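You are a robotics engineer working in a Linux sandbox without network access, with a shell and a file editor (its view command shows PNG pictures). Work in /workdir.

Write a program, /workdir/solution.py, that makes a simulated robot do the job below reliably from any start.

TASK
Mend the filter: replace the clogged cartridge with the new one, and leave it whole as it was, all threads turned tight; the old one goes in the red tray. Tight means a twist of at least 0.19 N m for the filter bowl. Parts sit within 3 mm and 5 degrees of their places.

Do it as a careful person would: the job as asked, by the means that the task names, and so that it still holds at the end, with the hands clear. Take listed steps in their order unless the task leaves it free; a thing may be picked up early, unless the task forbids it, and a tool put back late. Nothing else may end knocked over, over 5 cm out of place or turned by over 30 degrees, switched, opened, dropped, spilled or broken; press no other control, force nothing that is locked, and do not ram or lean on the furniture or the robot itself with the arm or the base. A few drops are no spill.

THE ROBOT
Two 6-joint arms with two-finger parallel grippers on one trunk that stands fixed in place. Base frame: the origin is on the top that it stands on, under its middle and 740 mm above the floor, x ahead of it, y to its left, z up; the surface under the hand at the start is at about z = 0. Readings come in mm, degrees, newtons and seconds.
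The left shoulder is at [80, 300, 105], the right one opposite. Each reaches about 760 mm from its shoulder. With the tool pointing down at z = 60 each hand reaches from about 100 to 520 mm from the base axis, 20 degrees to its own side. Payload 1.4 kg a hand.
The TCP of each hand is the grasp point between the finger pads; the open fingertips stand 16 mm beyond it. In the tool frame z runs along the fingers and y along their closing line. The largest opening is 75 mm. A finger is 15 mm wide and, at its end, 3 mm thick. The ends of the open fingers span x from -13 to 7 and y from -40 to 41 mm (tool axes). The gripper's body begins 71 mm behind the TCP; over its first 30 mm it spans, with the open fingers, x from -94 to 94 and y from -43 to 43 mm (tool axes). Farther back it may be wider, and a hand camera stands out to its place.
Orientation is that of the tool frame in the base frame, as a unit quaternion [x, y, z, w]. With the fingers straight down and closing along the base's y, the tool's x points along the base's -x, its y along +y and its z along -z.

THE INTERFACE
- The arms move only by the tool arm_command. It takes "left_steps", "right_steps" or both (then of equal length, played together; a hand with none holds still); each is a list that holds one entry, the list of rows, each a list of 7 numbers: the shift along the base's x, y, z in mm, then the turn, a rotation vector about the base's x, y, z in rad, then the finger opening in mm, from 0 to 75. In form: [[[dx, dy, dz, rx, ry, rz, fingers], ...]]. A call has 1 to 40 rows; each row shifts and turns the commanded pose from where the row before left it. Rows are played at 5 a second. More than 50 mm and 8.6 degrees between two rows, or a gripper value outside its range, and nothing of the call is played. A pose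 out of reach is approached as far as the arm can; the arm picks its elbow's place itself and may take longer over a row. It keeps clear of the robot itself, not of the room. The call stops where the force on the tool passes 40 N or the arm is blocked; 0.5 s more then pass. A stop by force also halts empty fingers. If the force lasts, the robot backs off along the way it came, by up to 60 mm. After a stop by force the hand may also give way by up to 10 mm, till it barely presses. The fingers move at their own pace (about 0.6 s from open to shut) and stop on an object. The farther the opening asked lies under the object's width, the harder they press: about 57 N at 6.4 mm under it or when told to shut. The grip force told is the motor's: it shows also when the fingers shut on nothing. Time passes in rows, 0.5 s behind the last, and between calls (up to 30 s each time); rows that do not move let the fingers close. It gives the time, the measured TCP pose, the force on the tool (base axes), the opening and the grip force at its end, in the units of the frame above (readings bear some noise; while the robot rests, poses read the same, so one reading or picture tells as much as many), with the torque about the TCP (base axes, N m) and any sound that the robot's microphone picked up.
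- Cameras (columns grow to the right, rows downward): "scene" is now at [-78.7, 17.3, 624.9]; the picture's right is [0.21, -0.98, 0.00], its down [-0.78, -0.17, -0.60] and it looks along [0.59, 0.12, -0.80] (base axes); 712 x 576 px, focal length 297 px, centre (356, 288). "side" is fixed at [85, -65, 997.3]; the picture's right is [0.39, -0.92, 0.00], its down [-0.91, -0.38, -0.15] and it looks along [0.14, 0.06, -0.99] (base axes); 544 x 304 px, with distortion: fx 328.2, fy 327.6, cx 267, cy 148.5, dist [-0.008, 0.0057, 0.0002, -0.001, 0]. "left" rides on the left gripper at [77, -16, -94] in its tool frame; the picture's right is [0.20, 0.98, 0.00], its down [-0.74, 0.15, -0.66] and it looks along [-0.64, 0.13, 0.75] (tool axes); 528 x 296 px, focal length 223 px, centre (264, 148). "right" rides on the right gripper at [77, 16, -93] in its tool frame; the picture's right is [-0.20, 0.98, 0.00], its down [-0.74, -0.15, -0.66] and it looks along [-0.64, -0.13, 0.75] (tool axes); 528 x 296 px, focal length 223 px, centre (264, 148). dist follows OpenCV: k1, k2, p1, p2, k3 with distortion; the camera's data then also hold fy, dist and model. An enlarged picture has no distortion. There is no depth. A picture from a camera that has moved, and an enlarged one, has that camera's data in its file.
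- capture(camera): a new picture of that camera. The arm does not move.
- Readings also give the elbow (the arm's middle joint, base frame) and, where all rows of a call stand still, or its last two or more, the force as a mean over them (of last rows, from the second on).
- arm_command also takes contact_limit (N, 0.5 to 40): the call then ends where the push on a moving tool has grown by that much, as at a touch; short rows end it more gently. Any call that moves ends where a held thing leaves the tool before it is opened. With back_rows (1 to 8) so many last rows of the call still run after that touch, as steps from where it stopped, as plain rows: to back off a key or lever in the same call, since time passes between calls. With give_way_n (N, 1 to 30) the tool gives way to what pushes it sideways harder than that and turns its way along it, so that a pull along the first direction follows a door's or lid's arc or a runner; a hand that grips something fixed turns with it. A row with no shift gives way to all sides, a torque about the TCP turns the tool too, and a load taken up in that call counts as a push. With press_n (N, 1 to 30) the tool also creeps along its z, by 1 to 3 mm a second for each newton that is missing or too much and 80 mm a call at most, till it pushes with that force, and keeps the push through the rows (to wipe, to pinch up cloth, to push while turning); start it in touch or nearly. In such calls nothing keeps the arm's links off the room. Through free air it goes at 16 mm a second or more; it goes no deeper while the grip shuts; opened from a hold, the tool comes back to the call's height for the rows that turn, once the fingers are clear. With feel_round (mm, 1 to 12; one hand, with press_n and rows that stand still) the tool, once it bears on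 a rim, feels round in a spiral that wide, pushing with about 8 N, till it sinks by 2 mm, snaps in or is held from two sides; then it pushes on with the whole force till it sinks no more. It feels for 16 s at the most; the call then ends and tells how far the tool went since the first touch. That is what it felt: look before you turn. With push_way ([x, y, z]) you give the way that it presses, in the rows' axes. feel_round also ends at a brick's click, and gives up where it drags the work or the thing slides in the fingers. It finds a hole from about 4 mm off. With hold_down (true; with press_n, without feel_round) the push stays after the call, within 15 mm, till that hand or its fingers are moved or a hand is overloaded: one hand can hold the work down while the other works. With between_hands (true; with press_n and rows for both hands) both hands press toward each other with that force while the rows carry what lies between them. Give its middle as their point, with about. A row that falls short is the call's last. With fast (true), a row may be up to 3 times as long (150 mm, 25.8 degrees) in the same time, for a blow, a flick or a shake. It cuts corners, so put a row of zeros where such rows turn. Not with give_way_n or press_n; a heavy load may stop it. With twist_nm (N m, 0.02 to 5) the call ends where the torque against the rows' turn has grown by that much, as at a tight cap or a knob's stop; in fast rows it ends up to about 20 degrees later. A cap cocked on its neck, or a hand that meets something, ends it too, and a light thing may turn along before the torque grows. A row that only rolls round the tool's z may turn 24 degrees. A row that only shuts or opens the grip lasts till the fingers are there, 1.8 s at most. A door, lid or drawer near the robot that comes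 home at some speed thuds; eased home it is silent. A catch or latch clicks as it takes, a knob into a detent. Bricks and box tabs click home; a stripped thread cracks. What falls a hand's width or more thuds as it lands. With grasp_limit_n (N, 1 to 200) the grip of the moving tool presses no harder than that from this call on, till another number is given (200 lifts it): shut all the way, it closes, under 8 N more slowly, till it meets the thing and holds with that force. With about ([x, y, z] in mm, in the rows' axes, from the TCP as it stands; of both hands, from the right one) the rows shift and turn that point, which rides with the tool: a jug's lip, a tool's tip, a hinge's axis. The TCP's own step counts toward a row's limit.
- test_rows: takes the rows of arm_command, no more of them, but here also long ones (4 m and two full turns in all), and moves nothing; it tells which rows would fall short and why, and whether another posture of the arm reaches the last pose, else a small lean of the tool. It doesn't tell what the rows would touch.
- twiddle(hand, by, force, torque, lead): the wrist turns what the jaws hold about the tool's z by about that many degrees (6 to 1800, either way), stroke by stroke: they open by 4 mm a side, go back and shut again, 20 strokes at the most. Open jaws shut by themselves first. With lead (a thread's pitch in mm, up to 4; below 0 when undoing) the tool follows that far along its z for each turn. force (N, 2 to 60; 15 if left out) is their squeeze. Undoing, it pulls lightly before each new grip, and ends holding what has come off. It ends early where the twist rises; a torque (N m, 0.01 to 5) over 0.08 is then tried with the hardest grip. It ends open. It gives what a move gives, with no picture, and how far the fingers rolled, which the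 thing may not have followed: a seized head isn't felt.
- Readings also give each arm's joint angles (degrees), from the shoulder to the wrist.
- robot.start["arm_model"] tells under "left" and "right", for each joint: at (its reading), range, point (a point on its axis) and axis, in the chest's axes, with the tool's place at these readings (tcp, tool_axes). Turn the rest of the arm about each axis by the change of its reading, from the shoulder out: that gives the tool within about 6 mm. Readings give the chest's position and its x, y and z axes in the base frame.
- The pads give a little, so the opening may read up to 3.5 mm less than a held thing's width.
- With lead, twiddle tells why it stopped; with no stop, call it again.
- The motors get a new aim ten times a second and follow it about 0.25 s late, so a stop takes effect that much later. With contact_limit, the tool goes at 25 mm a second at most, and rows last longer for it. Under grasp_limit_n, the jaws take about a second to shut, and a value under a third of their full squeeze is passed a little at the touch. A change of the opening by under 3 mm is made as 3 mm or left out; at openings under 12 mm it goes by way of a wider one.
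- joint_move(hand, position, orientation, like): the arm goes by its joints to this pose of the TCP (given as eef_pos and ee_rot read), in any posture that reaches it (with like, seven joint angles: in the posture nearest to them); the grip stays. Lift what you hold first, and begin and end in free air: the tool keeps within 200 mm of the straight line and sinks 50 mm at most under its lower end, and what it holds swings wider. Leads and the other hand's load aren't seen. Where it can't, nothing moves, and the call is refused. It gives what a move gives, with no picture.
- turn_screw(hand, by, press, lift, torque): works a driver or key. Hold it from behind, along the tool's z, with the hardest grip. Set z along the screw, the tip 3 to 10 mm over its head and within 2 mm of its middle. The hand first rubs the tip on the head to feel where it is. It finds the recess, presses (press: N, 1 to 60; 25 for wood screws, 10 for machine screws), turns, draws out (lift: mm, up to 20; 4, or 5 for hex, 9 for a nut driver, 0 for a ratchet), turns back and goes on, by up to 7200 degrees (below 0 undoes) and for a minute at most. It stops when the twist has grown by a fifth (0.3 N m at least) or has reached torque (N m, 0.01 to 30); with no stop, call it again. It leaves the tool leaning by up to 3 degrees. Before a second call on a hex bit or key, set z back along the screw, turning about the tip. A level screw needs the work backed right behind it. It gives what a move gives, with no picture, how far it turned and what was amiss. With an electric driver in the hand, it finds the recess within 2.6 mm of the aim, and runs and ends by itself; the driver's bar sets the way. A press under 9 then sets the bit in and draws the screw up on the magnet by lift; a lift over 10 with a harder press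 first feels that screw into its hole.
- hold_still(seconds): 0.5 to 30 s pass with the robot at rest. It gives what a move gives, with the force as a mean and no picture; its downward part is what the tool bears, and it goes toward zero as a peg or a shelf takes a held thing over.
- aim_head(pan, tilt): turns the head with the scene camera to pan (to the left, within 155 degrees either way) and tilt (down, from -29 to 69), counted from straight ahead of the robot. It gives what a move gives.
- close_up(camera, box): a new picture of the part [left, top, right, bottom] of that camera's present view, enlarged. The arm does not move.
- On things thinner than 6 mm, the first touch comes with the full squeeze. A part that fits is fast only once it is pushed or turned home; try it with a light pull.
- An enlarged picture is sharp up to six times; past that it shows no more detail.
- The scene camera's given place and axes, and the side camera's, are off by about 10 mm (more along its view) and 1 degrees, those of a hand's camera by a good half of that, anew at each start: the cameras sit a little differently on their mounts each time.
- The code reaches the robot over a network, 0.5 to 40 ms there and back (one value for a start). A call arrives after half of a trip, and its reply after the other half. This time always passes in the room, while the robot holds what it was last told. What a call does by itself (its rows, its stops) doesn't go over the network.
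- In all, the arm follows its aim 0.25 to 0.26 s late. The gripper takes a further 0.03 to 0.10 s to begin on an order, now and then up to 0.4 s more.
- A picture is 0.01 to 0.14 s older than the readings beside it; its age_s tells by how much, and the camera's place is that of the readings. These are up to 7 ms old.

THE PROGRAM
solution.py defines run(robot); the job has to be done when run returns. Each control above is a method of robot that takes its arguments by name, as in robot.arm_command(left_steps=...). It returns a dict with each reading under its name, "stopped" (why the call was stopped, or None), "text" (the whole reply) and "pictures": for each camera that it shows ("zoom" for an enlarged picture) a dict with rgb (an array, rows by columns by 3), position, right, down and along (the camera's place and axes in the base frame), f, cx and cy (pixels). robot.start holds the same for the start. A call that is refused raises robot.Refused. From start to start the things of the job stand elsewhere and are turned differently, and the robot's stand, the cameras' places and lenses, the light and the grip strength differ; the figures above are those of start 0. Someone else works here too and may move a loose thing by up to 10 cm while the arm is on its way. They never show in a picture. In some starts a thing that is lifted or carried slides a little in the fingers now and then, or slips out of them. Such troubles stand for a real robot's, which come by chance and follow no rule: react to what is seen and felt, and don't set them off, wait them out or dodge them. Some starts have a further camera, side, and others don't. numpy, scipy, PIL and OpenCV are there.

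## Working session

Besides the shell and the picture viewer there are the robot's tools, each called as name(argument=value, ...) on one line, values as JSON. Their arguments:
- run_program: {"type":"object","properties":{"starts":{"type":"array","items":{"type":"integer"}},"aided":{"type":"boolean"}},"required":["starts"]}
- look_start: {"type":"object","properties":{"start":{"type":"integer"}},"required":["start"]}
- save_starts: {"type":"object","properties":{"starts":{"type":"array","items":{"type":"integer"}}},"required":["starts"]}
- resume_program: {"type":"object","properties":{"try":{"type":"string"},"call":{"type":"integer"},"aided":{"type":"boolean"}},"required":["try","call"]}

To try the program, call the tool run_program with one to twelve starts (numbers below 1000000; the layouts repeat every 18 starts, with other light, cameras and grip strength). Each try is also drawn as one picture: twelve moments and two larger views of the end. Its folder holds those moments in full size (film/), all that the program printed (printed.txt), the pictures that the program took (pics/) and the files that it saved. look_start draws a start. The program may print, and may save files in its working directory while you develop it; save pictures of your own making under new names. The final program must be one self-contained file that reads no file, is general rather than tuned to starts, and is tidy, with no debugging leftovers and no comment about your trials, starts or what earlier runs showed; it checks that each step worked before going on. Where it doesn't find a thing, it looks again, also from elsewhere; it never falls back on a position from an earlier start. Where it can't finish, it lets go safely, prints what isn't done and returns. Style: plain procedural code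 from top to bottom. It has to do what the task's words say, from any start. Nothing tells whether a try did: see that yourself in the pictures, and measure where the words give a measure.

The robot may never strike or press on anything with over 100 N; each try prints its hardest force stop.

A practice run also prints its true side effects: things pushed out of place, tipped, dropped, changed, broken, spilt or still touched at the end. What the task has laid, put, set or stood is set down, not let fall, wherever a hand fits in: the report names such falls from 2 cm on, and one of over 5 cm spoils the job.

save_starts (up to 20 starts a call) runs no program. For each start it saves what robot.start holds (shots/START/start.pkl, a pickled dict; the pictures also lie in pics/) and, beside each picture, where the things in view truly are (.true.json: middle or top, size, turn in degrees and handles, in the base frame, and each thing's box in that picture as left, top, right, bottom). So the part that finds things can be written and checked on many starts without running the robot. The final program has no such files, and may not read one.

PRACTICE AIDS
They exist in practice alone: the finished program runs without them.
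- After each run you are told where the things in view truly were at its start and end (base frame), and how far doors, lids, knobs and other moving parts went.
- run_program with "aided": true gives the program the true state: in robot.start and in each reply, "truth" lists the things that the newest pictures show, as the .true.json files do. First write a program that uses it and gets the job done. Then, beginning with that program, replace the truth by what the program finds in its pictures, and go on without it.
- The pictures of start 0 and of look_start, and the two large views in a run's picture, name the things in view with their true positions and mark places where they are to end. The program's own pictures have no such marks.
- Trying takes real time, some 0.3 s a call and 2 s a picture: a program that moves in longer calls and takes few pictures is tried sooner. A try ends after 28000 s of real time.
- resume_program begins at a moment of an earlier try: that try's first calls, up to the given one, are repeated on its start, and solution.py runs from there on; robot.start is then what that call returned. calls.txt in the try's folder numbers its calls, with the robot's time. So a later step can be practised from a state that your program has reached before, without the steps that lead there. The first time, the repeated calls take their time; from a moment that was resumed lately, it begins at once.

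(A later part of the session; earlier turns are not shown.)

```bash
cd /workdir; ls; wc -l src/*; cat src/1_geometry.py src/2_shapes.py src/3_fit.py
```

```text
__pycache__
my
pics
runs
shots
solution.py
src
src_v1
src_v2
src_v3
src_v4
src_v5
src_v6
src_v7
start0
  253 src/1_geometry.py
   70 src/2_shapes.py
  170 src/3_fit.py
  211 src/4_motion.py
  255 src/5_find.py
  685 src/6_job.py
 1644 total
"""Replace the cartridge of the filter.

All lengths are mm and all angles degrees. A pose is a 4 x 4 matrix. The origin of a round part is
the middle of its foot, with z along its axis. One Kalman filter holds the errors of the arms, the
cameras and the things; it is fed by fitting the outlines of known shapes to the pictures.
"""
import itertools

import cv2
import numpy as np
from scipy.spatial.transform import Rotation

HANDS = ("left", "right")
PARTS = ("bowl", "cap", "old", "new")
THINGS = ("scene", "left camera", "right camera", "board", "head", "tray") + PARTS
SLOT = {name: np.arange(6) + 6 * i for i, name in enumerate(THINGS)}
SLOT.update({hand: np.arange(15) + 15 * i + 6 * len(THINGS) for i, hand in enumerate(HANDS)})

NAMES = {"bowl": "bowl", "cap": "cap", "old": "old cartridge", "new": "new cartridge", "tray": "tray"}
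SIZE = {"bowl": (28, 81), "cap": (20, 16), "old": (16, 70), "new": (16, 70)}  # radius, height
SEAT = {"bowl": 57, "cap": 118, "old": 56, "new": 56}  # the height of a part's foot in the filter
THREAD_START = 66  # that of the bowl where it lies loose on its thread
BOARD_TOP, PLATE, TRAY_FLOOR = 12, 9, 4  # thicknesses
PINCH = 9  # how far beyond the TCP the fingers take a part's axis
PEGS = ((-47, -170), (81, -255))
ATTEMPTS = 18
UP = np.array([0.0, 0.0, 1.0])

JOINTS = [0, 1, 3, 4, 5, 6]  # the readings list one more, which is fixed
MIDDLE = np.array([0, 10, 85, 70, 90, 0])
STIFFNESS = np.radians([80, 80, 80, 10, 10, 10])  # N m a degree
ARM_ERRORS = np.r_[5, 5, 4, 1.5, 1.2, 1.2, 2.5, 2.5, 2.5, 1.2, 1.5, 1, 0.8, 0.6, 0.4]  # shift, joint offsets, gains
MOUNT_ERRORS = [6, 5, 6, 0.5, 0.5, 0.5]

S = {}  # the robot, its last reply and all that is known so far


class Trouble(Exception):
    """A step did not work."""


# ---------------------------------------------------------------- poses

def turn(axis, degrees):
    x, y, z = axis
    k = np.array([[0, -z, y], [z, 0, -x], [-y, x, 0.0]]) / np.sqrt(x * x + y * y + z * z)
    a = np.radians(degrees)
    return np.eye(3) + np.sin(a) * k + (1 - np.cos(a)) * k @ k


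def turn_by(vector):
    size = np.linalg.norm(vector)
    return turn(vector, size) if size > 1e-9 else np.eye(3)


def turn_between(new, old):
    return np.degrees(Rotation.from_matrix(new[:3, :3] @ old[:3, :3].T).as_rotvec())


def aligning(way, goal):
    """The least turn that takes one direction to another."""
    axis = np.cross(way, goal)
    return turn(axis + 1e-12, np.degrees(np.arctan2(np.linalg.norm(axis), way @ goal)))


def frame(origin=(0, 0, 0), axes=np.eye(3)):
    pose = np.eye(4)
    pose[:3, :3], pose[:3, 3] = axes, origin
    return pose


def inverse(pose):
    return frame(-pose[:3, :3].T @ pose[:3, 3], pose[:3, :3].T)


def carry(pose, points):
    return np.asarray(points, float) @ pose[:3, :3].T + pose[:3, 3]


def above(pose, height):
    return frame((0, 0, height)) @ pose


def tool_axes(heading, lean=0.0):
    """The fingers point down and, by the lean, toward the heading; they close across it."""
    return turn(UP, heading) @ turn((0, 1, 0), -lean) @ np.diag([-1.0, 1.0, -1.0])


def flipped(part):
    return frame((0, 0, SIZE[part][1]), turn((1, 0, 0), 180))


def camera_pose(picture):
    axes = np.column_stack([picture[k] for k in ("right", "down", "along")])
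    return frame(picture["position"], Rotation.from_matrix(axes).as_matrix())


def read_pose(hand):
    reply = S["reply"]
    return frame(reply[hand + "_eef_pos"], Rotation.from_quat(reply[hand + "_ee_rot"]).as_matrix())


# ---------------------------------------------------------------- the arms' joints

def forward(hand, joints):
    """The tool's pose, and a point on each joint's axis and its direction."""
    arm = S[hand]
    pose, points, axes = np.eye(4), [], []
    for point, axis, angle in zip(arm["points"], arm["axes"], joints - arm["at"]):
        points.append(carry(pose, point))
        axes.append(pose[:3, :3] @ axis)
        rotation = turn(axis, angle)
        pose = pose @ frame(point - rotation @ point, rotation)
    return pose @ arm["tool"], np.array(points), np.array(axes)


def solve(hand, pose, joints):
    for _ in range(30):
        now, points, axes = forward(hand, joints)
        miss = np.r_[pose[:3, 3] - now[:3, 3], 200 * np.radians(turn_between(pose, now))]
        if np.abs(miss).max() < 0.01:
            return joints
        slope = np.vstack([np.cross(axes, now[:3, 3] - points).T, 200 * axes.T])
        step = np.degrees(np.linalg.solve(slope.T @ slope + 4 * np.eye(6), slope.T @ miss))
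        joints = joints + step / max(1, np.abs(step).max() / 25)
    return np.full(6, np.nan)


def bearing(hand, point):
    way = np.asarray(point)[:2] - S[hand]["points"][0, :2]
    return np.degrees(np.arctan2(way[1], way[0]))


def joints_for(hand, pose, near=None):
    """What the motors read when the tool truly is at this pose."""
    shift, offset, gain = np.split(S["x"][SLOT[hand]], [3, 9])
    if near is None:
        near = MIDDLE + np.eye(6)[0] * bearing(hand, pose[:3, 3]) * S[hand]["axes"][0, 2]
    return MIDDLE + (solve(hand, frame(-shift) @ pose, near) - offset - MIDDLE) / (1 + gain / 60)


def margin(hand, joints):
    """How far the joints stay from their limits."""
    low, high = S[hand]["range"].T
    return np.nan_to_num(np.min(np.minimum(joints - low, high - joints)), nan=-99)


def leeway(hand, joints):
    """The same, but no more than a degree for each 4 mm between the gripper and the arm's own base and upper arm."""
    if margin(hand, joints) < 0:
        return margin(hand, joints)
    pose, points, _ = forward(hand, joints)
    foot = points[0] * (1, 1, 0)
    body = np.vstack([np.linspace(points[1], points[2], 25), np.linspace(foot - (0, 112, 0), foot + (0, 112, 0), 20)])
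    balls = carry(pose, [(82, -18 * np.sign(foot[1]), -118), (-54, 0, -49)])
    gap = (np.linalg.norm(body[:, None] - balls, axis=2) - (63, 124)).min()
    return min(margin(hand, joints), (gap - S["caution"]) / 4)


def true_pose(hand, joints, x=None):
    shift, offset, gain = np.split((S["x"] if x is None else x)[SLOT[hand]], [3, 9])
    return frame(shift) @ forward(hand, joints + offset + gain * (joints - MIDDLE) / 60)[0]


# ---------------------------------------------------------------- where things are

def place(name, x=None, known=None):
    """The pose of a hand or thing in the base frame."""
    x = S["x"] if x is None else x
    known = {} if known is None else known
    if name is None:
        return np.eye(4)
    if name in HANDS and name not in known:
        known[name] = true_pose(name, S[name]["joints"], x)
    if name not in known:
        pose, error = S[name]["pose"], x[SLOT[name]]
        local = frame(pose[:3, 3] + error[:3], turn_by(error[3:]) @ pose[:3, :3])
        known[name] = place(S[name]["holder"], x, known) @ local
    return known[name]


def holders(name):
    """The thing, what it rides on, and so on down to a hand or the bench."""
    if name is None:
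        return []
    return [name] + ([] if name in HANDS else holders(S[name]["holder"]))


def riders(name):
    """The thing and what is fixed to it; for a hand's camera, the fingers that show how it sits."""
    if name == "board":
        return ["head", "board"]
    if name.endswith("camera"):
        return [S[name]["holder"]]
    return [name] + [part for part in PARTS if part in S and S[part]["holder"] == name]


def other(hand):
    return HANDS[1 - HANDS.index(hand)]


def doubt(name, spread, pivot=None):
    """Widen an estimate. A thing turns about its origin or about a pivot in its holder's frame."""
    root = np.diag(np.asarray(spread, float))
    if pivot is not None:
        root[:3, 3:] = np.cross(np.radians(root[3:, 3:]), S[name]["pose"][:3, 3] - pivot).T
    S["P"][np.ix_(SLOT[name], SLOT[name])] += root @ root.T


def assume(name, pose, holder, spread, pivot=None):
    """Start the estimate of a thing anew, at this pose in its holder's frame."""
    S[name] = dict(pose=pose, holder=holder)
    S["x"][SLOT[name]] = S["P"][SLOT[name]] = S["P"][:, SLOT[name]] = 0
    doubt(name, spread, pivot)


def take_reply(reply):
    S["reply"] = reply
    for hand in HANDS:
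        rough = np.array(reply[hand + "_joint angles"])[JOINTS]
        fine = solve(hand, read_pose(hand), rough)
        S[hand]["joints"] = rough if np.isnan(fine).any() else fine


def forget():
    """Drop all that has been seen: only the robot's own figures and their errors are left."""
    for name in THINGS:
        S.pop(name, None)
    size = sum(map(len, SLOT.values()))
    S.update(x=np.zeros(size), P=np.zeros((size, size)), thread="started")
    for hand in HANDS:
        doubt(hand, ARM_ERRORS)
        assume(hand + " camera", S[hand]["mount"], hand, MOUNT_ERRORS)
    assume("scene", camera_pose(S["views"]["scene"]), None, [8, 8, 12, 1, 1, 1])


def begin(robot):
    start = robot.start
    S.clear()
    S.update(robot=robot, reply=start, views=dict(start["pictures"]), trunk=start["chest position"][:2], caution=0)
    chest = frame(start["chest position"], np.array(start["chest axes"]).T)
    for hand in HANDS:
        model = start["arm_model"][hand]
        axes = np.array(model["axis"])[JOINTS] @ chest[:3, :3].T
        tool = frame(model["tcp"], Rotation.from_matrix(np.array(model["tool_axes"]).T).as_matrix())
        S[hand] = dict(at=np.array(model["at"])[JOINTS], range=np.array(model["range"])[JOINTS],
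                       points=carry(chest, np.array(model["point"])[JOINTS]), tool=chest @ tool,
                       axes=axes / np.linalg.norm(axes, axis=1, keepdims=True),
                       mount=inverse(read_pose(hand)) @ camera_pose(start["pictures"][hand]),
                       aim=read_pose(hand), lead=np.zeros(6), opening=75)
    take_reply(start)
    for hand in HANDS:
        S[hand]["goal"] = S[hand]["seen at"] = S[hand]["joints"]


# ---------------------------------------------------------------- shapes

def lathe(*profile):
    angles = np.linspace(0, 2 * np.pi, 40, endpoint=False)
    return np.array([(radius * np.cos(a), radius * np.sin(a), z) for radius, z in profile for a in angles])


def box(xs, ys, zs):
    return np.array(list(itertools.product(xs, ys, zs)), float)


def solid(points, cue=None, layer=0, front=None):
    """A convex piece. The cue is what sets it off in a picture; a higher layer hides a lower one.
    A piece with a front is seen from that side alone."""
    return dict(points=np.asarray(points, float), cue=cue, layer=layer, front=front)


def cartridge(radius, pleats, rings):
    pieces = [solid(lathe((radius - 0.4, 4), (radius - 0.4, 66)), pleats, 5)]
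    for end, way in ((0, -1), (70, 1)):
        pieces += [solid(lathe((radius, end), (radius, end - 4 * way)), rings, 5),
                   solid(lathe((radius, end)), "any", 5.2, way * UP), solid(lathe((5.6, end)), "any", 5.4, way * UP)]
    return pieces


def build_shapes():
    board = [solid(np.vstack([box((-130, 130), range(-300, 301, 50), (0, BOARD_TOP)),
                              box(range(-130, 131, 52), (-300, 300), (0, BOARD_TOP))]), "warm")]
    head = [solid(np.vstack([box((-50, 50), (-80, 80), (12, 20)), box((-49, 49), (-79, 79), (21,))]), "cool", 1),
            solid(lathe((34, 21), (34, 53), (33.2, 54.8), (31.3, 55.6)), "cool", 2),
            solid(lathe((26.2, 55.6)), "warm", 3), solid(lathe((23, 57), (23, 72)), None, 4)]
    for side in (-1, 1):
        for profile, cue, layer in ((((12.6, 25), (12.6, 47)), "cool", 2), (((14, 47), (14, 57)), None, 3),
                                    (((9.5, 57), (9.5, 66.5)), "warm", 2)):
            head.append(solid(lathe(*profile)[:, [0, 2, 1]] * (1, side, 1) + (0, 0, 37), cue, layer))
        for block in (box((50, 61), (56, 75), (12, 24)), box((26, 44), (80, 91), (12, 24))):
            head += [solid(block * (end, side, 1), None, 2) for end in (-1, 1)]
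    tray = [solid(np.vstack([lathe((7, 0), (9, 30)) + corner for corner in box((-55, 55), (-55, 55), (0,))]), "red", 2)]
    rib = box((26.2, 28.4), (-1.05, 1.05), (17.7, 74.9))
    bowl = [solid(lathe((27, 0), (27, 77.6), (24, 80.6)), "cool", 5)]
    bowl += [solid(rib @ turn(UP, a).T, "bright", 7, turn(UP, a)[:, 0]) for a in range(0, 360, 45)]
    cap = [solid(lathe((20, 0), (20, 15), (19, 16)), "orange", 6)]
    hollow = [solid(lathe((16.5, 0)), "any", 6.2, -UP)]
    new = cartridge(16.3, "white", "white")  # white looks a little wider than it is
    return dict(board=board, head=head, tray=tray, bowl=bowl, cap=cap + hollow, old=cartridge(16, "rust", "brown"), new=new)


SHAPES = build_shapes()


def solids(name):
    if name == "cap" and S["cap"]["holder"] == "old":
        return SHAPES[name][:1]
    if name not in HANDS:
        return SHAPES[name]
    tip = [(6.1, 0, 16), (-4.5, 0, 16), (6.1, 2.5, 16), (-4.5, 2.5, 16)]
    middle = [(6.4, 0.9, -10.8), (6.4, 7.2, -10.8), (-16.7, 0, 2.3)]
    base = [(6.3, 2.9, -43), (6.3, 20.8, -43), (-57.8, 2.8, -43)]
    root = base + [(7, 25, -55), (7, 22, -75), (-70, 22, -75), (-70, 3, -75), (20, 3, -75)]
    pieces = [solid(box((-70, 18), (-60, 60), (-85, -71)), None, 9)]
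    for side in (-1, 1):
        for points, cue, layer in ((tip + middle, "dark", 8), (middle + base, "dark", 8), (root, None, 9)):
            pieces.append(solid((np.array(points) + (0, width(name) / 2, 0)) * (1, side, 1), cue, layer))
    return pieces


def width(hand):
    return S["reply"][hand + "_grip_width"]


# ---------------------------------------------------------------- fitting outlines to pictures

def project(picture, points):
    return points[..., :2] / np.maximum(points[..., 2:], 1) * picture["f"] + (picture["cx"] - 0.5, picture["cy"] - 0.5)


def cue_image(picture, cue, blur):
    store = picture.setdefault("cues", {})
    if (cue, blur) not in store:
        red, green, blue = cv2.split(cv2.GaussianBlur(picture["rgb"].astype(np.float32), (0, 0), blur))
        total = red + green + blue + 30
        warmth, redness, light = (red - blue) / total, (red - green) / total, np.log(total)
        store[cue, blur] = {"warm": warmth, "cool": -warmth, "red": redness,
                            "blue": (blue - np.maximum(red, green)) / total,
                            "orange": np.minimum(redness, 1.5 * (green - blue) / total) + 0.3 * warmth,
                            "brown": np.minimum(warmth, 0.15) - np.maximum(redness - 0.22, 0) - 0.1 * light,
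                            "rust": (0.4 * np.minimum(warmth, 0.15) - 0.03 * light
                                     - np.minimum(np.abs(2 * redness - warmth - 0.1), 0.16)),
                            "bright": 0.15 * light - 0.3 * np.maximum(warmth, 0),
                            "any": 0.15 * light - 0.3 * warmth,
                            "dark": -0.15 * light - 0.5 * np.abs(warmth),
                            "white": 0.2 * light - 0.5 * np.abs(warmth)}[cue]
    return store[cue, blur]


def sample(image, pixels):
    flat = pixels.astype(np.float32).reshape(len(pixels), -1, 2)
    values = cv2.remap(image, flat, None, cv2.INTER_LINEAR, borderMode=cv2.BORDER_REPLICATE)
    return values.reshape(pixels.shape[:-1] + image.shape[2:])


def in_view(picture, names, x=None):
    """The poses of these things in the frame of the picture's camera."""
    known = {}
    view = inverse(place(picture["camera"], x, known))
    return np.array([view @ place(name, x, known) for name in names])


def outline(picture, names, gap, x=None):
    """Points along the unhidden outlines of these things, or None if there are hardly any."""
    shown = list(names) + [name for name in tuple(SHAPES) + HANDS if name in S and name not in names]
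    size = np.array(picture["rgb"].shape[1::-1])
    hulls = []
    for owner, (name, pose) in enumerate(zip(shown, in_view(picture, shown, x))):
        for piece in solids(name):
            points = carry(pose, piece["points"])
            points = points[points[:, 2] > 15]
            if len(points) >= 3 and (piece["front"] is None or pose[:3, :3] @ piece["front"] @ points[0] < 0):
                points = points[cv2.convexHull(project(picture, points).astype(np.float32), returnPoints=False)[:, 0]]
                pixels = project(picture, points)
                sides = np.roll(pixels, -1, axis=0) - pixels
                lengths = np.linalg.norm(sides, axis=1) + 1e-9
                hulls.append((owner, piece, points, pixels, lengths, sides[:, ::-1] * (1, -1) / lengths[:, None]))
    found = []
    for owner, piece, points, _, lengths, normals in hulls:
        if owner >= len(names) or piece["cue"] is None:
            continue
        ends = np.cumsum(lengths)
        along = np.arange(2.0, min(ends[-1], 1e5), 4.0)
        k = np.searchsorted(ends, along)
        a, b, share = points[k], points[(k + 1) % len(points)], 1 - (ends[k] - along) / lengths[k]
        spots = a + (b - a) * (share * a[:, 2] / (share * a[:, 2] + (1 - share) * b[:, 2]))[:, None]
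        pixels = project(picture, spots)
        keep = np.flatnonzero(((pixels > 3) & (pixels < size - 4)).all(axis=1))
        for its_owner, cover, its_points, corners, _, its_normals in hulls:
            if cover is not piece and cover["layer"] >= piece["layer"] and len(keep):
                outside = (pixels[keep] @ its_normals.T - (corners * its_normals).sum(axis=1)).max(axis=1)
                behind = its_owner != owner and spots[keep, 2] < its_points[:, 2].min() - 8
                keep = keep[behind | (outside > (-0.3 if (its_owner, cover["layer"]) == (owner, piece["layer"]) else gap))]
        found += [(owner, piece["cue"], spots[i], pixels[i], normals[k[i]]) for i in keep]
    if len(found) >= 12:
        return dict(zip(("owner", "cue", "spot", "pixel", "normal"), map(np.array, zip(*found))))
    return None


def edge_offsets(picture, line, reach):
    """How far outside each outline point the picture's edge lies, and how clear it is."""
    steps = np.arange(-reach - 1.5, reach + 1.6, 0.5)
    pixel, normal = line["pixel"], line["normal"]
    grid = (pixel[:, None, None] + steps[:, None, None] * normal[:, None, None]
            + np.array([[-1.3], [0], [1.3]]) * (normal[:, ::-1] * (1, -1))[:, None, None])
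    profile = np.zeros((len(pixel), len(steps)))
    for cue in set(line["cue"]):
        mine = line["cue"] == cue
        profile[mine] = sample(cue_image(picture, cue, 0.7), grid[mine]).mean(axis=2)
    drop, steps = profile[:, :-4] - profile[:, 4:], steps[2:-2]
    drop = np.where(line["cue"][:, None] == "any", np.abs(drop), drop)
    peaks = (drop[:, 1:-1] >= drop[:, :-2]) & (drop[:, 1:-1] >= drop[:, 2:])
    merit = peaks * np.minimum(drop[:, 1:-1], 0.1 + 0.2 * drop[:, 1:-1]) * np.exp(-0.5 * (steps[1:-1] / reach) ** 2)
    best = merit.argmax(axis=1) + 1
    before, top, after = (drop[np.arange(len(pixel)), best + k] for k in (-1, 0, 1))
    fine = np.clip(0.25 * (after - before) / np.maximum(2 * top - before - after, 1e-6), -0.25, 0.25)
    return steps[best] + fine, np.clip((top - 0.01) / 0.03, 0, 1) * (merit.max(axis=1) > 0)


def best_shift(picture, line, reach):
    """The shift in pixels that lays the whole outline best on the picture, and its score."""
    steps = np.linspace(-reach, reach, int(min(reach, 30)) + 1)
    shifts = np.stack(np.meshgrid(steps, steps), axis=-1).reshape(-1, 2)
    score = np.zeros(len(shifts))
    for cue in set(line["cue"]):
        mine = line["cue"] == cue
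        image, normal = cue_image(picture, cue, 2.0), 4 * line["normal"][mine][:, None]
        grid = line["pixel"][mine][:, None] + shifts
        drop = np.clip(sample(image, grid - normal) - sample(image, grid + normal), -0.12, 0.12)
        score += (np.abs(drop) if cue == "any" else drop).sum(axis=0)
    best = np.argmax(score * (1 - 0.1 * (shifts ** 2).sum(axis=1) / reach ** 2))
    return shifts[best], score[best] / len(line["cue"])


def observe(picture, names, hunt=0, enough=0.5):
    """Fit these things' outlines to the picture. Gives the share of them that lies on an edge;
    if that is enough, the estimate takes the picture in."""
    prior, spread, x = S["x"], S["P"], S["x"].copy()
    free = np.unique(np.concatenate([SLOT[k] for name in (picture["camera"], *names) for k in holders(name)]))
    poses = in_view(picture, names)
    moves = np.array([(in_view(picture, names, x + 0.01 * unit) - poses) / 0.01 for unit in np.eye(len(x))[free]])
    moves = (moves @ np.linalg.inv(poses))[:, :, :3]
    compact = [name for name in names if name != "board"]
    rounds = [(reach, compact) for reach in (0, 12, 6)[:2 if compact == names else 3] if hunt]
    rounds += [(reach, names) for reach in (12, 8, 6, 4, 3, 2, 2)[compact == names:]]
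    for reach, some in rounds:
        line = outline(picture, some, 2 + 0.5 * (reach or 8), x)
        if line is None:
            return 0.0
        spot, normal = line["spot"], line["normal"]
        if reach:
            offset, trust = edge_offsets(picture, line, reach)
        else:
            offset, trust = normal @ best_shift(picture, line, hunt)[0], np.full(len(spot), 10 / len(spot))
        across = np.column_stack([normal, -(normal * spot[:, :2]).sum(axis=1) / spot[:, 2]]) * picture["f"] / spot[:, 2:]
        slope = np.zeros((len(spot), len(x)))
        slope[:, free] = np.einsum("ni,fnij,nj->nf", across, moves[:, line["owner"]], np.c_[spot, np.ones(len(spot))])
        step = np.zeros(len(x))
        for _ in range(5):
            weight = 0.3 * trust / (1 + ((offset - slope @ step) / (0.3 * (reach or 999))) ** 2)
            after = np.linalg.solve(np.eye(len(x)) + spread @ slope.T @ (weight[:, None] * slope), spread)
            step = prior + after @ slope.T @ (weight * (offset + slope @ (x - prior))) - x
        x += step
    share = np.mean((trust > 0.3) & (np.abs(offset - slope @ step) < 1.3))
    if share >= enough:
        S["x"], S["P"] = x, (after + after.T) / 2
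    return share


def take_picture(camera, points=None):
    """A picture; given points in the base frame, an enlarged one that just holds them."""
    for hand in HANDS:
        moved = np.abs(S[hand]["joints"] - S[hand]["seen at"])
        doubt(hand, np.r_[0.1, 0.1, 0.1, 0.02 + np.sqrt(0.001 * moved), np.zeros(6)])
        S[hand]["seen at"] = S[hand]["joints"]
    whole, name = S["views"][camera], camera if camera == "scene" else camera + " camera"
    if points is None:
        return dict(S["robot"].capture(camera=camera)["pictures"][camera], camera=name)
    pixels = project(whole, carry(inverse(place(name)), points))
    size = np.array(whole["rgb"].shape[1::-1])
    span = size * np.clip((np.ptp(pixels, axis=0) / size).max(), 1 / 6, 1)
    corner = np.clip((pixels.min(axis=0) + pixels.max(axis=0) - span) / 2, 0, size - span)
    part = [int(v) for v in (*corner, *(corner + span))]
    return dict(S["robot"].close_up(camera=camera, box=part)["pictures"]["zoom"], camera=name)


def on_plane(picture, pixels, height):
    """Where the rays through these pixels meet a level plane."""
    camera = place(picture["camera"])
    flat = (np.atleast_2d(pixels) - (picture["cx"] - 0.5, picture["cy"] - 0.5)) / picture["f"]
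    rays = np.c_[flat, np.ones(len(flat))] @ camera[:3, :3].T
    return camera[:3, 3] + rays * (height - camera[2, 3]) / np.minimum(rays[:, 2:], -1e-3)
```

```bash
cd /workdir; cat src/4_motion.py src/5_find.py
```

```text
# ---------------------------------------------------------------- keeping clear

def held_by(hand):
    return [part for part in PARTS if part in S and hand in holders(part)]


def holding(hand):
    return S[hand]["opening"] == 0 and width(hand) > 22


def rims(parts):
    """Points round the ends of these parts."""
    return np.vstack([carry(place(part), lathe((SIZE[part][0], 0), SIZE[part])[::2]) for part in parts])


def skin(hand, opening, load=True):
    """Points on the gripper, its camera and what it holds, in the tool frame."""
    finger = np.array([(6, 3, 16), (-5, 3, 16), (6, 7, -11), (-17, 2, 2), (-37, 3, -20), (6, 14, -27),
                       (6, 21, -43), (-25, 12, -43), (-58, 3, -43), (6, 25, -60), (-70, 22, -70)]) + (0, opening / 2, 0)
    points = [finger, finger * (1, -1, 1), box((-94, -60, -25, 20), range(-60, 61, 30), (-71,)),
              box((65, 90), (-28, 0, 28), (-82, -106))]
    if load and held_by(hand):
        points.append(carry(inverse(place(hand)), rims(held_by(hand))))
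    return np.vstack(points)


def posts(without=()):
    """All that stands on the bench, as upright posts: x, y, radius and top."""
    rows = [(*S["trunk"], 60, 700)]
    fixed = dict(head=[(0, 0, 36, 72), (0, 50, 20, 52), (0, -50, 20, 52), (0, 40, 68, 25), (0, -40, 68, 25)],
                 tray=[(x, y, 42, 42) for x in (-32, 32) for y in (-32, 32)],
                 board=[(x, y, 6, 24) for x, y in PEGS] + [(60, y, 130, 120) for y in (-460, 460)])
    for name, members in fixed.items():
        if name in S and name not in without:
            rows += [(*carry(place(name), (x, y, 0))[:2], radius, top) for x, y, radius, top in members]
    for part in PARTS:
        if part in S and part not in without and holders(part)[-1] not in HANDS:
            radius, height = SIZE[part]
            top = rims([part])[:, 2].max()
            rows += [(*carry(place(part), (0, 0, share * height))[:2], radius, top) for share in (0.1, 0.5, 0.9)]
    return np.array(rows)


def room(points, things):
    """The least distance from these points to those posts."""
    beside = np.linalg.norm(points[:, None, :2] - things[:, :2], axis=2) - things[:, 2]
    return np.maximum(beside, points[:, None, 2] - things[:, 3]).min()


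def in_tray(points):
    return "tray" in S and (np.abs(carry(inverse(place("tray")), points)[..., :2]) < 60).all(axis=-1)


def ground(points):
    """The height of the bench, the board or the tray's floor under these points."""
    height = BOARD_TOP * (np.abs(carry(inverse(place("board")), points)[..., :2]) < (130, 300)).all(axis=-1)
    plate = (np.abs(carry(inverse(place("head")), points)[..., :2]) < (50, 80)).all(axis=-1)
    return height + PLATE * plate + TRAY_FLOOR * in_tray(points)


def relief(points):
    """The same with the tray's wall and the leaflet, which leans back behind the board."""
    x, y, _ = carry(inverse(place("board")), points).T
    wall = np.abs(np.abs(carry(inverse(place("tray")), points)[:, :2]).max(axis=1) - 60) < 7
    return np.max([ground(points), 44 * wall, (np.abs(y) < 235) * (x - 174) / 0.65], axis=0)


def possible(hand, pose, rise, without, opening, gap=8):
    """Whether the gripper fits in at this pose and the arm can rise straight from it."""
    local = skin(hand, opening, load=False)
    points = carry(pose, local)
    return ((points[:, 2] - relief(points) > 0.08 * np.hypot(local[:, 0], local[:, 2]) - 2.5).all()
            and room(points, posts(["tray", *without])) > gap
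            and all(leeway(hand, joints_for(hand, above(pose, height))) > 2.5 for height in (rise, 0, rise / 2)))


# ---------------------------------------------------------------- moving

def row_between(old, new, opening):
    return [float(v) for v in (*(new[:3, 3] - old[:3, 3]), *np.radians(turn_between(new, old)), opening)]


def drive(paths, pace=1.0, **options):
    """Play each hand's list of joint angles. Gives the reason if the call was stopped."""
    tracks = {}
    for hand, path in paths.items():
        corners = [solve(hand, S[hand]["aim"], S[hand]["joints"]), *path]
        tracks[hand] = np.vstack([np.linspace(*pair, 6, endpoint=False) for pair in zip(corners, path)] + [path[-1]])
    if min(margin(hand, track) for hand, track in tracks.items()) < -90:
        raise Trouble("a pose is out of reach")
    need = 1e-6
    for hand, track in tracks.items():
        poses = [forward(hand, joints)[0] for joints in track]
        rows = np.array([row_between(*pair, 0) for pair in zip(poses, poses[1:])])
        need = np.maximum(need, np.max([np.linalg.norm(rows[:, :3], axis=1) / 30, np.linalg.norm(rows[:, 3:6], axis=1) / 0.11,
                                        np.abs(np.diff(track, axis=0)).max(axis=1) / 7], axis=0))
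    clock = np.r_[0, np.cumsum(need)] / pace
    count = int(clock[-1]) + 1
    marks = np.interp(np.arange(1, count + 1) / count * clock[-1], clock, range(len(clock)))
    for chunk in np.array_split(marks, count // 40 + 1):
        steps, aims = {}, {}
        for hand, track in tracks.items():
            low, high = S[hand]["range"].T
            joints = np.column_stack([np.interp(chunk, range(len(track)), column) for column in track.T])
            poses = [S[hand]["aim"]] + [forward(hand, np.clip(j, low + 1.2, high - 1.2))[0] for j in joints]
            steps[hand + "_steps"] = [[row_between(*pair, S[hand]["opening"]) for pair in zip(poses, poses[1:])]]
            aims[hand] = poses[-1]
        take_reply(S["robot"].arm_command(**steps, **options))
        stopped = S["reply"]["stopped"] or ("out of reach" if "out of reach" in S["reply"]["text"] else None)
        for hand in tracks:
            S[hand]["aim"] = read_pose(hand) if stopped else aims[hand]
        if stopped:
            S["caution"] += 6 * ("robot's body" in S["reply"]["text"])
            for hand in tracks:
                S[hand].update(goal=S[hand]["joints"], lead=np.zeros(6))
            return stopped
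    return None


def must(stopped):
    if stopped:
        raise Trouble(stopped)


def straight(hand, pose, count):
    """Joint angles along the straight way from the hand's last goal to this pose."""
    joints = S[hand]["goal"]
    old, path = true_pose(hand, joints), []
    for share in np.arange(1, count + 1) / count:
        between = frame(old[:3, 3] + share * (pose[:3, 3] - old[:3, 3]),
                        turn_by(share * turn_between(pose, old)) @ old[:3, :3])
        joints = joints_for(hand, between, joints)
        path.append(joints)
    if margin(hand, np.array(path)) < -1:
        raise Trouble("a pose is out of reach")


def yielding(hand, force):
    """How far the command must lie beyond the goal for the soft joints to press with this force."""
    pose, points, axes = forward(hand, S[hand]["goal"])
    return np.cross(axes, pose[:3, 3] - points) @ np.asarray(force, float) / 1000 / STIFFNESS


def glide(hand, pose, pace=0.5):
    path = straight(hand, pose, 4)
    S[hand]["goal"] = path[-1]
    must(drive({hand: path + S[hand]["lead"]}, pace))


def press(hand, force):
    must(drive({hand: [S[hand]["goal"] + S[hand]["lead"] + yielding(hand, force)]}, 0.2))


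def reach(hand, pose, within=1.2):
    """Glide through free air, then make up for what the joints lag."""
    glide(hand, pose)
    arm = S[hand]
    for _ in range(4):
        now = place(hand)
        if np.linalg.norm((arm["aim"] - read_pose(hand))[:3, 3]) > 22:
            raise Trouble("something is in the way")
        if np.linalg.norm(pose[:3, 3] - now[:3, 3]) < within and np.linalg.norm(turn_between(pose, now)) < 0.7 * within:
            break
        arm["lead"] = np.clip(arm["lead"] + 0.8 * (arm["goal"] - arm["joints"]), -2, 2)
        must(drive({hand: [arm["goal"] + arm["lead"]]}))


def step_up(hand, joints):
    """The turn of shoulder and elbow that raises the TCP by 2 mm."""
    pose, points, axes = forward(hand, joints)
    slope = np.cross(axes[1:3], pose[:3, 3] - points[1:3]).T
    return np.r_[0, np.clip(np.degrees(np.linalg.lstsq(slope, 2 * UP, rcond=None)[0]), -1, 1), 0, 0, 0]


def travel(hand, pose):
    """Go up as far as the things on the way ask, across and down to this pose."""
    goal = joints_for(hand, pose)
    if margin(hand, goal) < 0:
        raise Trouble("a pose is out of reach")
    points, things = skin(hand, width(hand)), posts()
    ends = np.array([S[hand]["joints"], goal])
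    for height in range(35, 200, 15):
        for end in ends:
            while carry(true_pose(hand, end), points)[:, 2].min() < height and margin(hand, end) > -2:
                end += step_up(hand, end)
        swept = np.vstack([carry(true_pose(hand, joints), points) for joints in np.linspace(*ends, 25)])
        if room(swept, things) > 16 and swept[:, 2].min() > 28:
            break
    middle = ends.mean(axis=0)
    for _ in range(5):
        if min(leeway(hand, joints) for end in ends for joints in np.linspace(middle, end, 5)[:-1]) < 2:
            middle[2] -= 4
    S[hand].update(goal=goal, lead=np.zeros(6))
    must(drive({hand: [ends[0], middle, ends[1], goal]}, 0.7 if holding(hand) else 1.0))


def set_fingers(hand, opening, force=200):
    S[hand]["opening"] = opening
    rows = [[0.0] * 6 + [float(opening)]] * 2
    take_reply(S["robot"].arm_command(**{hand + "_steps": [rows]}, grasp_limit_n=force))


def rest(hand):
    """Take an empty hand out of the way of the other one and of the head camera."""
    side = np.sign(S[hand]["points"][0, 1])
    point = S[hand]["points"][0] * (1, 1, 0) + turn(UP, 15 * side) @ (230, 0, 240)
    if np.linalg.norm(place(hand)[:3, 3] - point) > 30 and not holding(hand):
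        travel(hand, frame(point, tool_axes(15 * side, 25)))


# ---------------------------------------------------------------- finding the filter and the tray

def blobs(picture, cue, level):
    _, _, stats, centres = cv2.connectedComponentsWithStats((cue_image(picture, cue, 1.0) > level).astype(np.uint8))
    return [centres[i] for i in np.argsort(-stats[:, 4]) if i and stats[i, 4] > 20]


def around(name, border):
    """Points that enclose a thing, for an enlarged picture."""
    points = carry(place(name), np.vstack([piece["points"] for piece in solids(name)]))
    return np.vstack([points + step for step in box(*[(-border, border)] * 3)])


def fit(picture, name, groups, holder, spread, pivot=None, hunt=24, enough=0.45):
    """Fit a thing to the picture, starting from the best of each group of poses in its holder's frame,
    and keep the best fit. Gives its share; if the thing isn't there, that is 0 and all stays as it was."""
    before, results = dict(S), []
    for poses in groups:
        S.update(x=before["x"].copy(), P=before["P"].copy())
        scores = []
        for pose in poses:
            assume(name, pose, holder, spread, pivot)
            line = outline(picture, riders(name), 4)
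            scores.append(-1 if line is None else best_shift(picture, line, hunt)[1])
        assume(name, poses[int(np.argmax(scores))], holder, spread, pivot)
        results.append((observe(picture, riders(name), hunt, enough), dict(S)))
    share, best = max(results, key=lambda result: result[0])
    S.clear()
    S.update(best if share >= enough else before)
    return share * (share >= enough)


def find_filter():
    picture = take_picture("scene")
    for pixel in blobs(picture, "blue", 0.12):
        point = on_plane(picture, pixel, 40)[0] * (1, 1, 0)
        if 120 < point[0] < 480 and abs(point[1]) < 300:
            poses = [frame(point, turn(UP, angle)) @ frame((44.5, 0, 0)) for angle in range(0, 360, 5)]
            assume("board", poses[0], None, np.zeros(6))
            assume("head", frame((-44.5, 0, 0)), "board", [0.6, 0.6, 0.01, 0.01, 0.01, 0.4])
            if fit(picture, "board", [poses], None, [10, 10, 0.01, 0.05, 0.05, 4], point, 8, 0.3):
                observe(take_picture("scene", around("board", 10)), riders("board"), enough=0.4)
                return True
    return False


def find_tray(camera):
    picture = take_picture(camera)
    for pixel in blobs(picture, "red", 0.25):
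        point = on_plane(picture, pixel, 30)[0]
        if 50 < point[0] < 550 and abs(point[1]) < 500:
            point[2] = min(ground(point), BOARD_TOP)
            poses = [inverse(place("board")) @ frame(point, turn(UP, angle)) for angle in range(0, 90, 10)]
            if fit(picture, "tray", [poses], "board", [10, 10, 0.01, 0.05, 0.05, 8], hunt=8):
                return True
    return False


def look(hand):
    """Set the arm's errors right by a picture of the filter and its board."""
    doubt("board", [0.1, 0.1, 0, 0, 0, 0.03])
    doubt("head", [0.15, 0.15, 0, 0, 0, 0.05])
    unsure = np.diag(S["P"])[SLOT[hand]][3:9].max() > 1
    hunt, enough = (60, 0.7) if unsure else (0, 0.55)
    return observe(take_picture(hand), ["head", "board"], hunt, enough) >= enough


def face_filter(hand, swing, back, height, lean):
    centre = place("head")[:3, 3]
    heading = bearing(hand, centre) + swing
    rest(other(hand))
    for more in range(0, 24, 3):
        pose = frame(centre + turn(UP, heading) @ (-back, 0, height), tool_axes(heading, lean + more))
        if leeway(hand, joints_for(hand, pose)) > 2.5:
            travel(hand, pose)
            return True
    return False


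def look_from(hand, *view):
    return face_filter(hand, *view) and look(hand)


def calibrate(hand):
    """Find how the camera sits from the look of the fingers, and the arm's errors from views of the filter."""
    views = ((0, 130, 170, 28), (45, 70, 190, 12), (-45, 70, 190, 12), (0, 70, 180, 10),
             (25, 130, 200, 22), (-25, 130, 200, 22), (0, 100, 220, 16))
    mounts = [[frame((0, y, z)) @ S[hand]["mount"] for y in range(-10, 11, 5)] for z in (0, -7, 7, -14, 14)]
    for view in views:
        if fit(take_picture(hand), hand + " camera", mounts, hand, MOUNT_ERRORS, None, 16, 0.6):
            break
        face_filter(hand, *view)
    else:
        raise Trouble("the fingers were not seen")
    seen = 0
    for view in views:
        seen += look_from(hand, *view)
        if seen == 4:
            return
    raise Trouble("the filter was not seen from the hand")


# ---------------------------------------------------------------- finding the parts

def upright(part):
    return place(part)[2, 2] > 0.7


def lying(part):
    return abs(place(part)[2, 2]) <= 0.7


def spins(part, pose):
    """The bowl's ribs may stand at any angle."""
    return [pose @ frame(axes=turn(UP, angle)) for angle in (range(0, 45, 4) if part == "bowl" else (0,))]


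def masked_cue(picture, part):
    """The part's cue, no lower than the board's. Other parts are blanked, and for the bowl the bluish head too."""
    image = cv2.morphologyEx(cue_image(picture, SHAPES[part][0]["cue"], 1.2), cv2.MORPH_OPEN, np.ones((3, 3)))
    wood = carry(in_view(picture, ["board"])[0], box(range(-110, 111, 20), range(-280, 281, 20), (BOARD_TOP,)))
    image = np.maximum(image, np.median(sample(image, project(picture, wood[:, None]))))
    names = [name for name in PARTS if name in S and name not in riders(part)] + ["head"] * (part == "bowl")
    mask = np.zeros(picture["rgb"].shape[:2], np.uint8)
    for name, pose in zip(names, in_view(picture, names)):
        for piece in solids(name):
            cv2.fillConvexPoly(mask, cv2.convexHull(project(picture, carry(pose, piece["points"])).astype(np.int32)), 1)
    return np.where(mask, np.float32("nan"), image)


def stand_out(picture, image, part, middles, axis):
    """How well the outline of a part with this axis would suit the image at each of these places."""
    view = inverse(place(picture["camera"]))
    middles, axis = carry(view, middles), view[:3, :3] @ axis
    across = np.cross(axis, middles)
    across /= np.linalg.norm(across, axis=1, keepdims=True)
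    basis = np.stack([across, np.cross(across, axis), -np.sign(middles @ axis)[:, None] * axis], axis=1)
    half = [(np.cos(a), np.sin(a), 1) for a in np.linspace(0, np.pi, 7)] + [(1, 0, z) for z in np.linspace(-0.7, 0.7, 5)]
    rim, size = np.vstack([half, np.negative(half)]), np.array(SIZE[part])[[0, 0, 1]] * (1, 1, 0.5)
    inside, outside = (sample(image, project(picture, middles[:, None] + rim * (size + border) @ basis)) for border in (-3.5, 3.5))
    edges = np.nan_to_num((inside - outside) / (np.abs(inside - outside) + 0.04), nan=0.3)
    return (edges.mean(axis=1) + np.minimum(*np.split(edges, 2, axis=1)).mean(axis=1)) / 2


def bench_spots():
    spots = carry(place("board"), box(range(-330, 181, 5), range(-400, 401, 5), (0,)))
    spots = spots[(spots[:, 0] > 10) & (np.linalg.norm(spots[:, :2] - S["trunk"], axis=1) > 70)]
    return spots + ground(spots)[:, None] * UP


def likely_poses(picture, part):
    """For the best few places, the part's best standing, lying and leaning pose there, in the board's frame."""
    (radius, height), spots, image = SIZE[part], bench_spots(), masked_cue(picture, part)
    kinds = [(0, [0]), (90, range(0, 180, 15)), (45, range(0, 360, 20))]
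    ways = [turn(UP, angle) @ turn((0, 1, 0), tilt) for tilt, angles in kinds for angle in angles]
    kind = np.array([k for k, (_, angles) in enumerate(kinds) for _ in angles])
    lifts = [(way[2, 2] * height / 2 + np.hypot(*way[:2, 2]) * radius) * UP for way in ways]
    scores = np.array([stand_out(picture, image, part, spots + lift, way[:, 2]) for way, lift in zip(ways, lifts)])
    x, y, _ = carry(inverse(place("board")), spots).T
    scores *= np.where((x > 130) | (np.abs(y) > 300), 0.75, 1)  # the leaflet and the clothes lie there
    for _ in range(8):
        near = np.linalg.norm(spots - spots[scores.max(axis=0).argmax()], axis=1) < 45
        best = scores[:, near].max(axis=1)
        if best.max() < 0.22:
            return
        chosen = [np.where(kind == k, best, -9).argmax() for k in range(len(kinds))]
        middles = [frame(spots[near][scores[i, near].argmax()] + lifts[i], ways[i]) for i in chosen]
        yield [inverse(place("board")) @ middle @ frame(-height / 2 * UP) for middle in middles]
        scores[:, near] = -1


def propped(part, pose):
    """A part that does not stand may have either end up on something; the head camera sees it in much the same place."""
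    middle, axis = carry(pose, SIZE[part][1] / 2 * UP), pose[:3, 2]
    sight = carry(inverse(place("board")), place("scene")[:3, 3]) - middle
    sight /= sight[2]
    poses = [pose] if 0.05 < abs(axis[2]) < 0.99 else []
    for slope in (0, 0.2, -0.2, 0.5, -0.5) if abs(axis[2]) < 0.6 else ():
        lift = BOARD_TOP + SIZE[part][0] + 28 * abs(slope) - middle[2]
        tilted = frame(middle + lift * sight, aligning(axis, axis + (slope - axis[2]) * sight))
        poses.append(tilted @ frame(-middle) @ pose)
    return poses


def look_at(camera, part, poses=None, enough=0.45):
    """Whether a loose part is about where it is thought to be, or at one of these poses on the board."""
    poses, size = poses or [inverse(place("board")) @ place(part)], np.array(SIZE[part])
    points = np.vstack([carry(place("board") @ pose, lathe((size[0] + 20, -20), size + 20)) for pose in poses])
    picture, middle = take_picture(camera, points), carry(poses[0], size[1] / 2 * UP)
    groups = [spins(part, pose) for pose in poses]
    share = fit(picture, part, groups, "board", [6, 6, 0.5, 0.7, 0.7, 6], middle, 36, enough)
    groups = [spins(part, tilted) for pose in poses for tilted in propped(part, pose)]
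    if groups and share < 0.85:
        return fit(picture, part, groups, "board", [6, 6, 3, 5, 5, 6], middle, 36, max(enough, share) + 0.05) or share
    return share


def tell_cap_side():
    """The cap has the same outline either way up; only an overturned one shows its hollow."""
    pose = inverse(place("board")) @ place("cap")
    right, wrong = sorted([pose, pose @ flipped("cap")], key=lambda pose: -pose[2, 2])
    if not (lying("cap") or look_at("scene", "cap", [wrong], 0.68)):
        look_at("scene", "cap", [right])


def look_on_head(camera, part, enough=0.4):
    """Whether a part stands on the filter's head, in its place or up to a centimetre over it."""
    groups = [spins(part, frame((SEAT[part] + rise) * UP)) for rise in (0, 4.5, 9)]
    points = carry(place("head") @ groups[0][0], lathe((SIZE[part][0] + 12, -10), np.add(SIZE[part], 20)))
    play = 1.5 if part == "bowl" else 0.6
    return fit(take_picture(camera, points), part, groups, "head", [play, play, 3, play, play, 4], None, 8, enough)


def look_in_hand(hand, part):
    """Find how the part sits in the fingers now: it may have slid or swung."""
    if not holding(hand):
        raise Trouble("the %s slipped out of the fingers" % NAMES[part])
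    grip, pivot, down = inverse(place(hand)) @ place(part), PINCH * UP, -place(hand)[2, :3] * (1, 0, 1)
    moved = [frame(pivot + slide * down, turn((0, 1, 0), swing)) @ frame(-pivot) @ grip
             for slide in (0, -4, 4, 8, 13) for swing in (0, -4, 4, -9, 9, -15, 15)]
    return fit(take_picture(hand, around(part, 12)), part, [[grip], moved], hand, [2, 0.7, 2.5, 1, 3, 2], pivot, 12, 0.4)


def lose(part):
    assume(part, frame((-900, 0, 0)), "board", np.ones(6))


def find_part(camera, part, enough):
    rival = {"old": "new", "new": "old"}.get(part)
    if (rival is None or S[rival]["holder"] != "head") and look_on_head(camera, part, 0.55):
        return True
    picture, best = take_picture(camera, bench_spots() if camera == "scene" else None), 0
    for poses in likely_poses(picture, part):
        poses += [poses[1] @ frame(shift * UP) for shift in (-10, 10)]
        if part == "bowl" or len(riders(part)) > 1:
            poses += [pose @ flipped(part) for pose in poses]
        best = look_at(camera, part, poses, max(enough, best + 0.01)) or best
        if best > 0.7:
            break
    return best


def search(name):
    """Look for the tray or a part with the head camera and from each hand; then again, asking less."""
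    for enough, camera in itertools.product((0.6, 0.48), ("scene",) + HANDS):
        if camera == "scene":
            rest("left")
            rest("right")
        else:
            look_from(camera, 0, 120, 200, 4)
        if find_tray(camera) if name == "tray" else find_part(camera, name, enough):
            return
    raise Trouble("the %s was not found" % NAMES[name])
```

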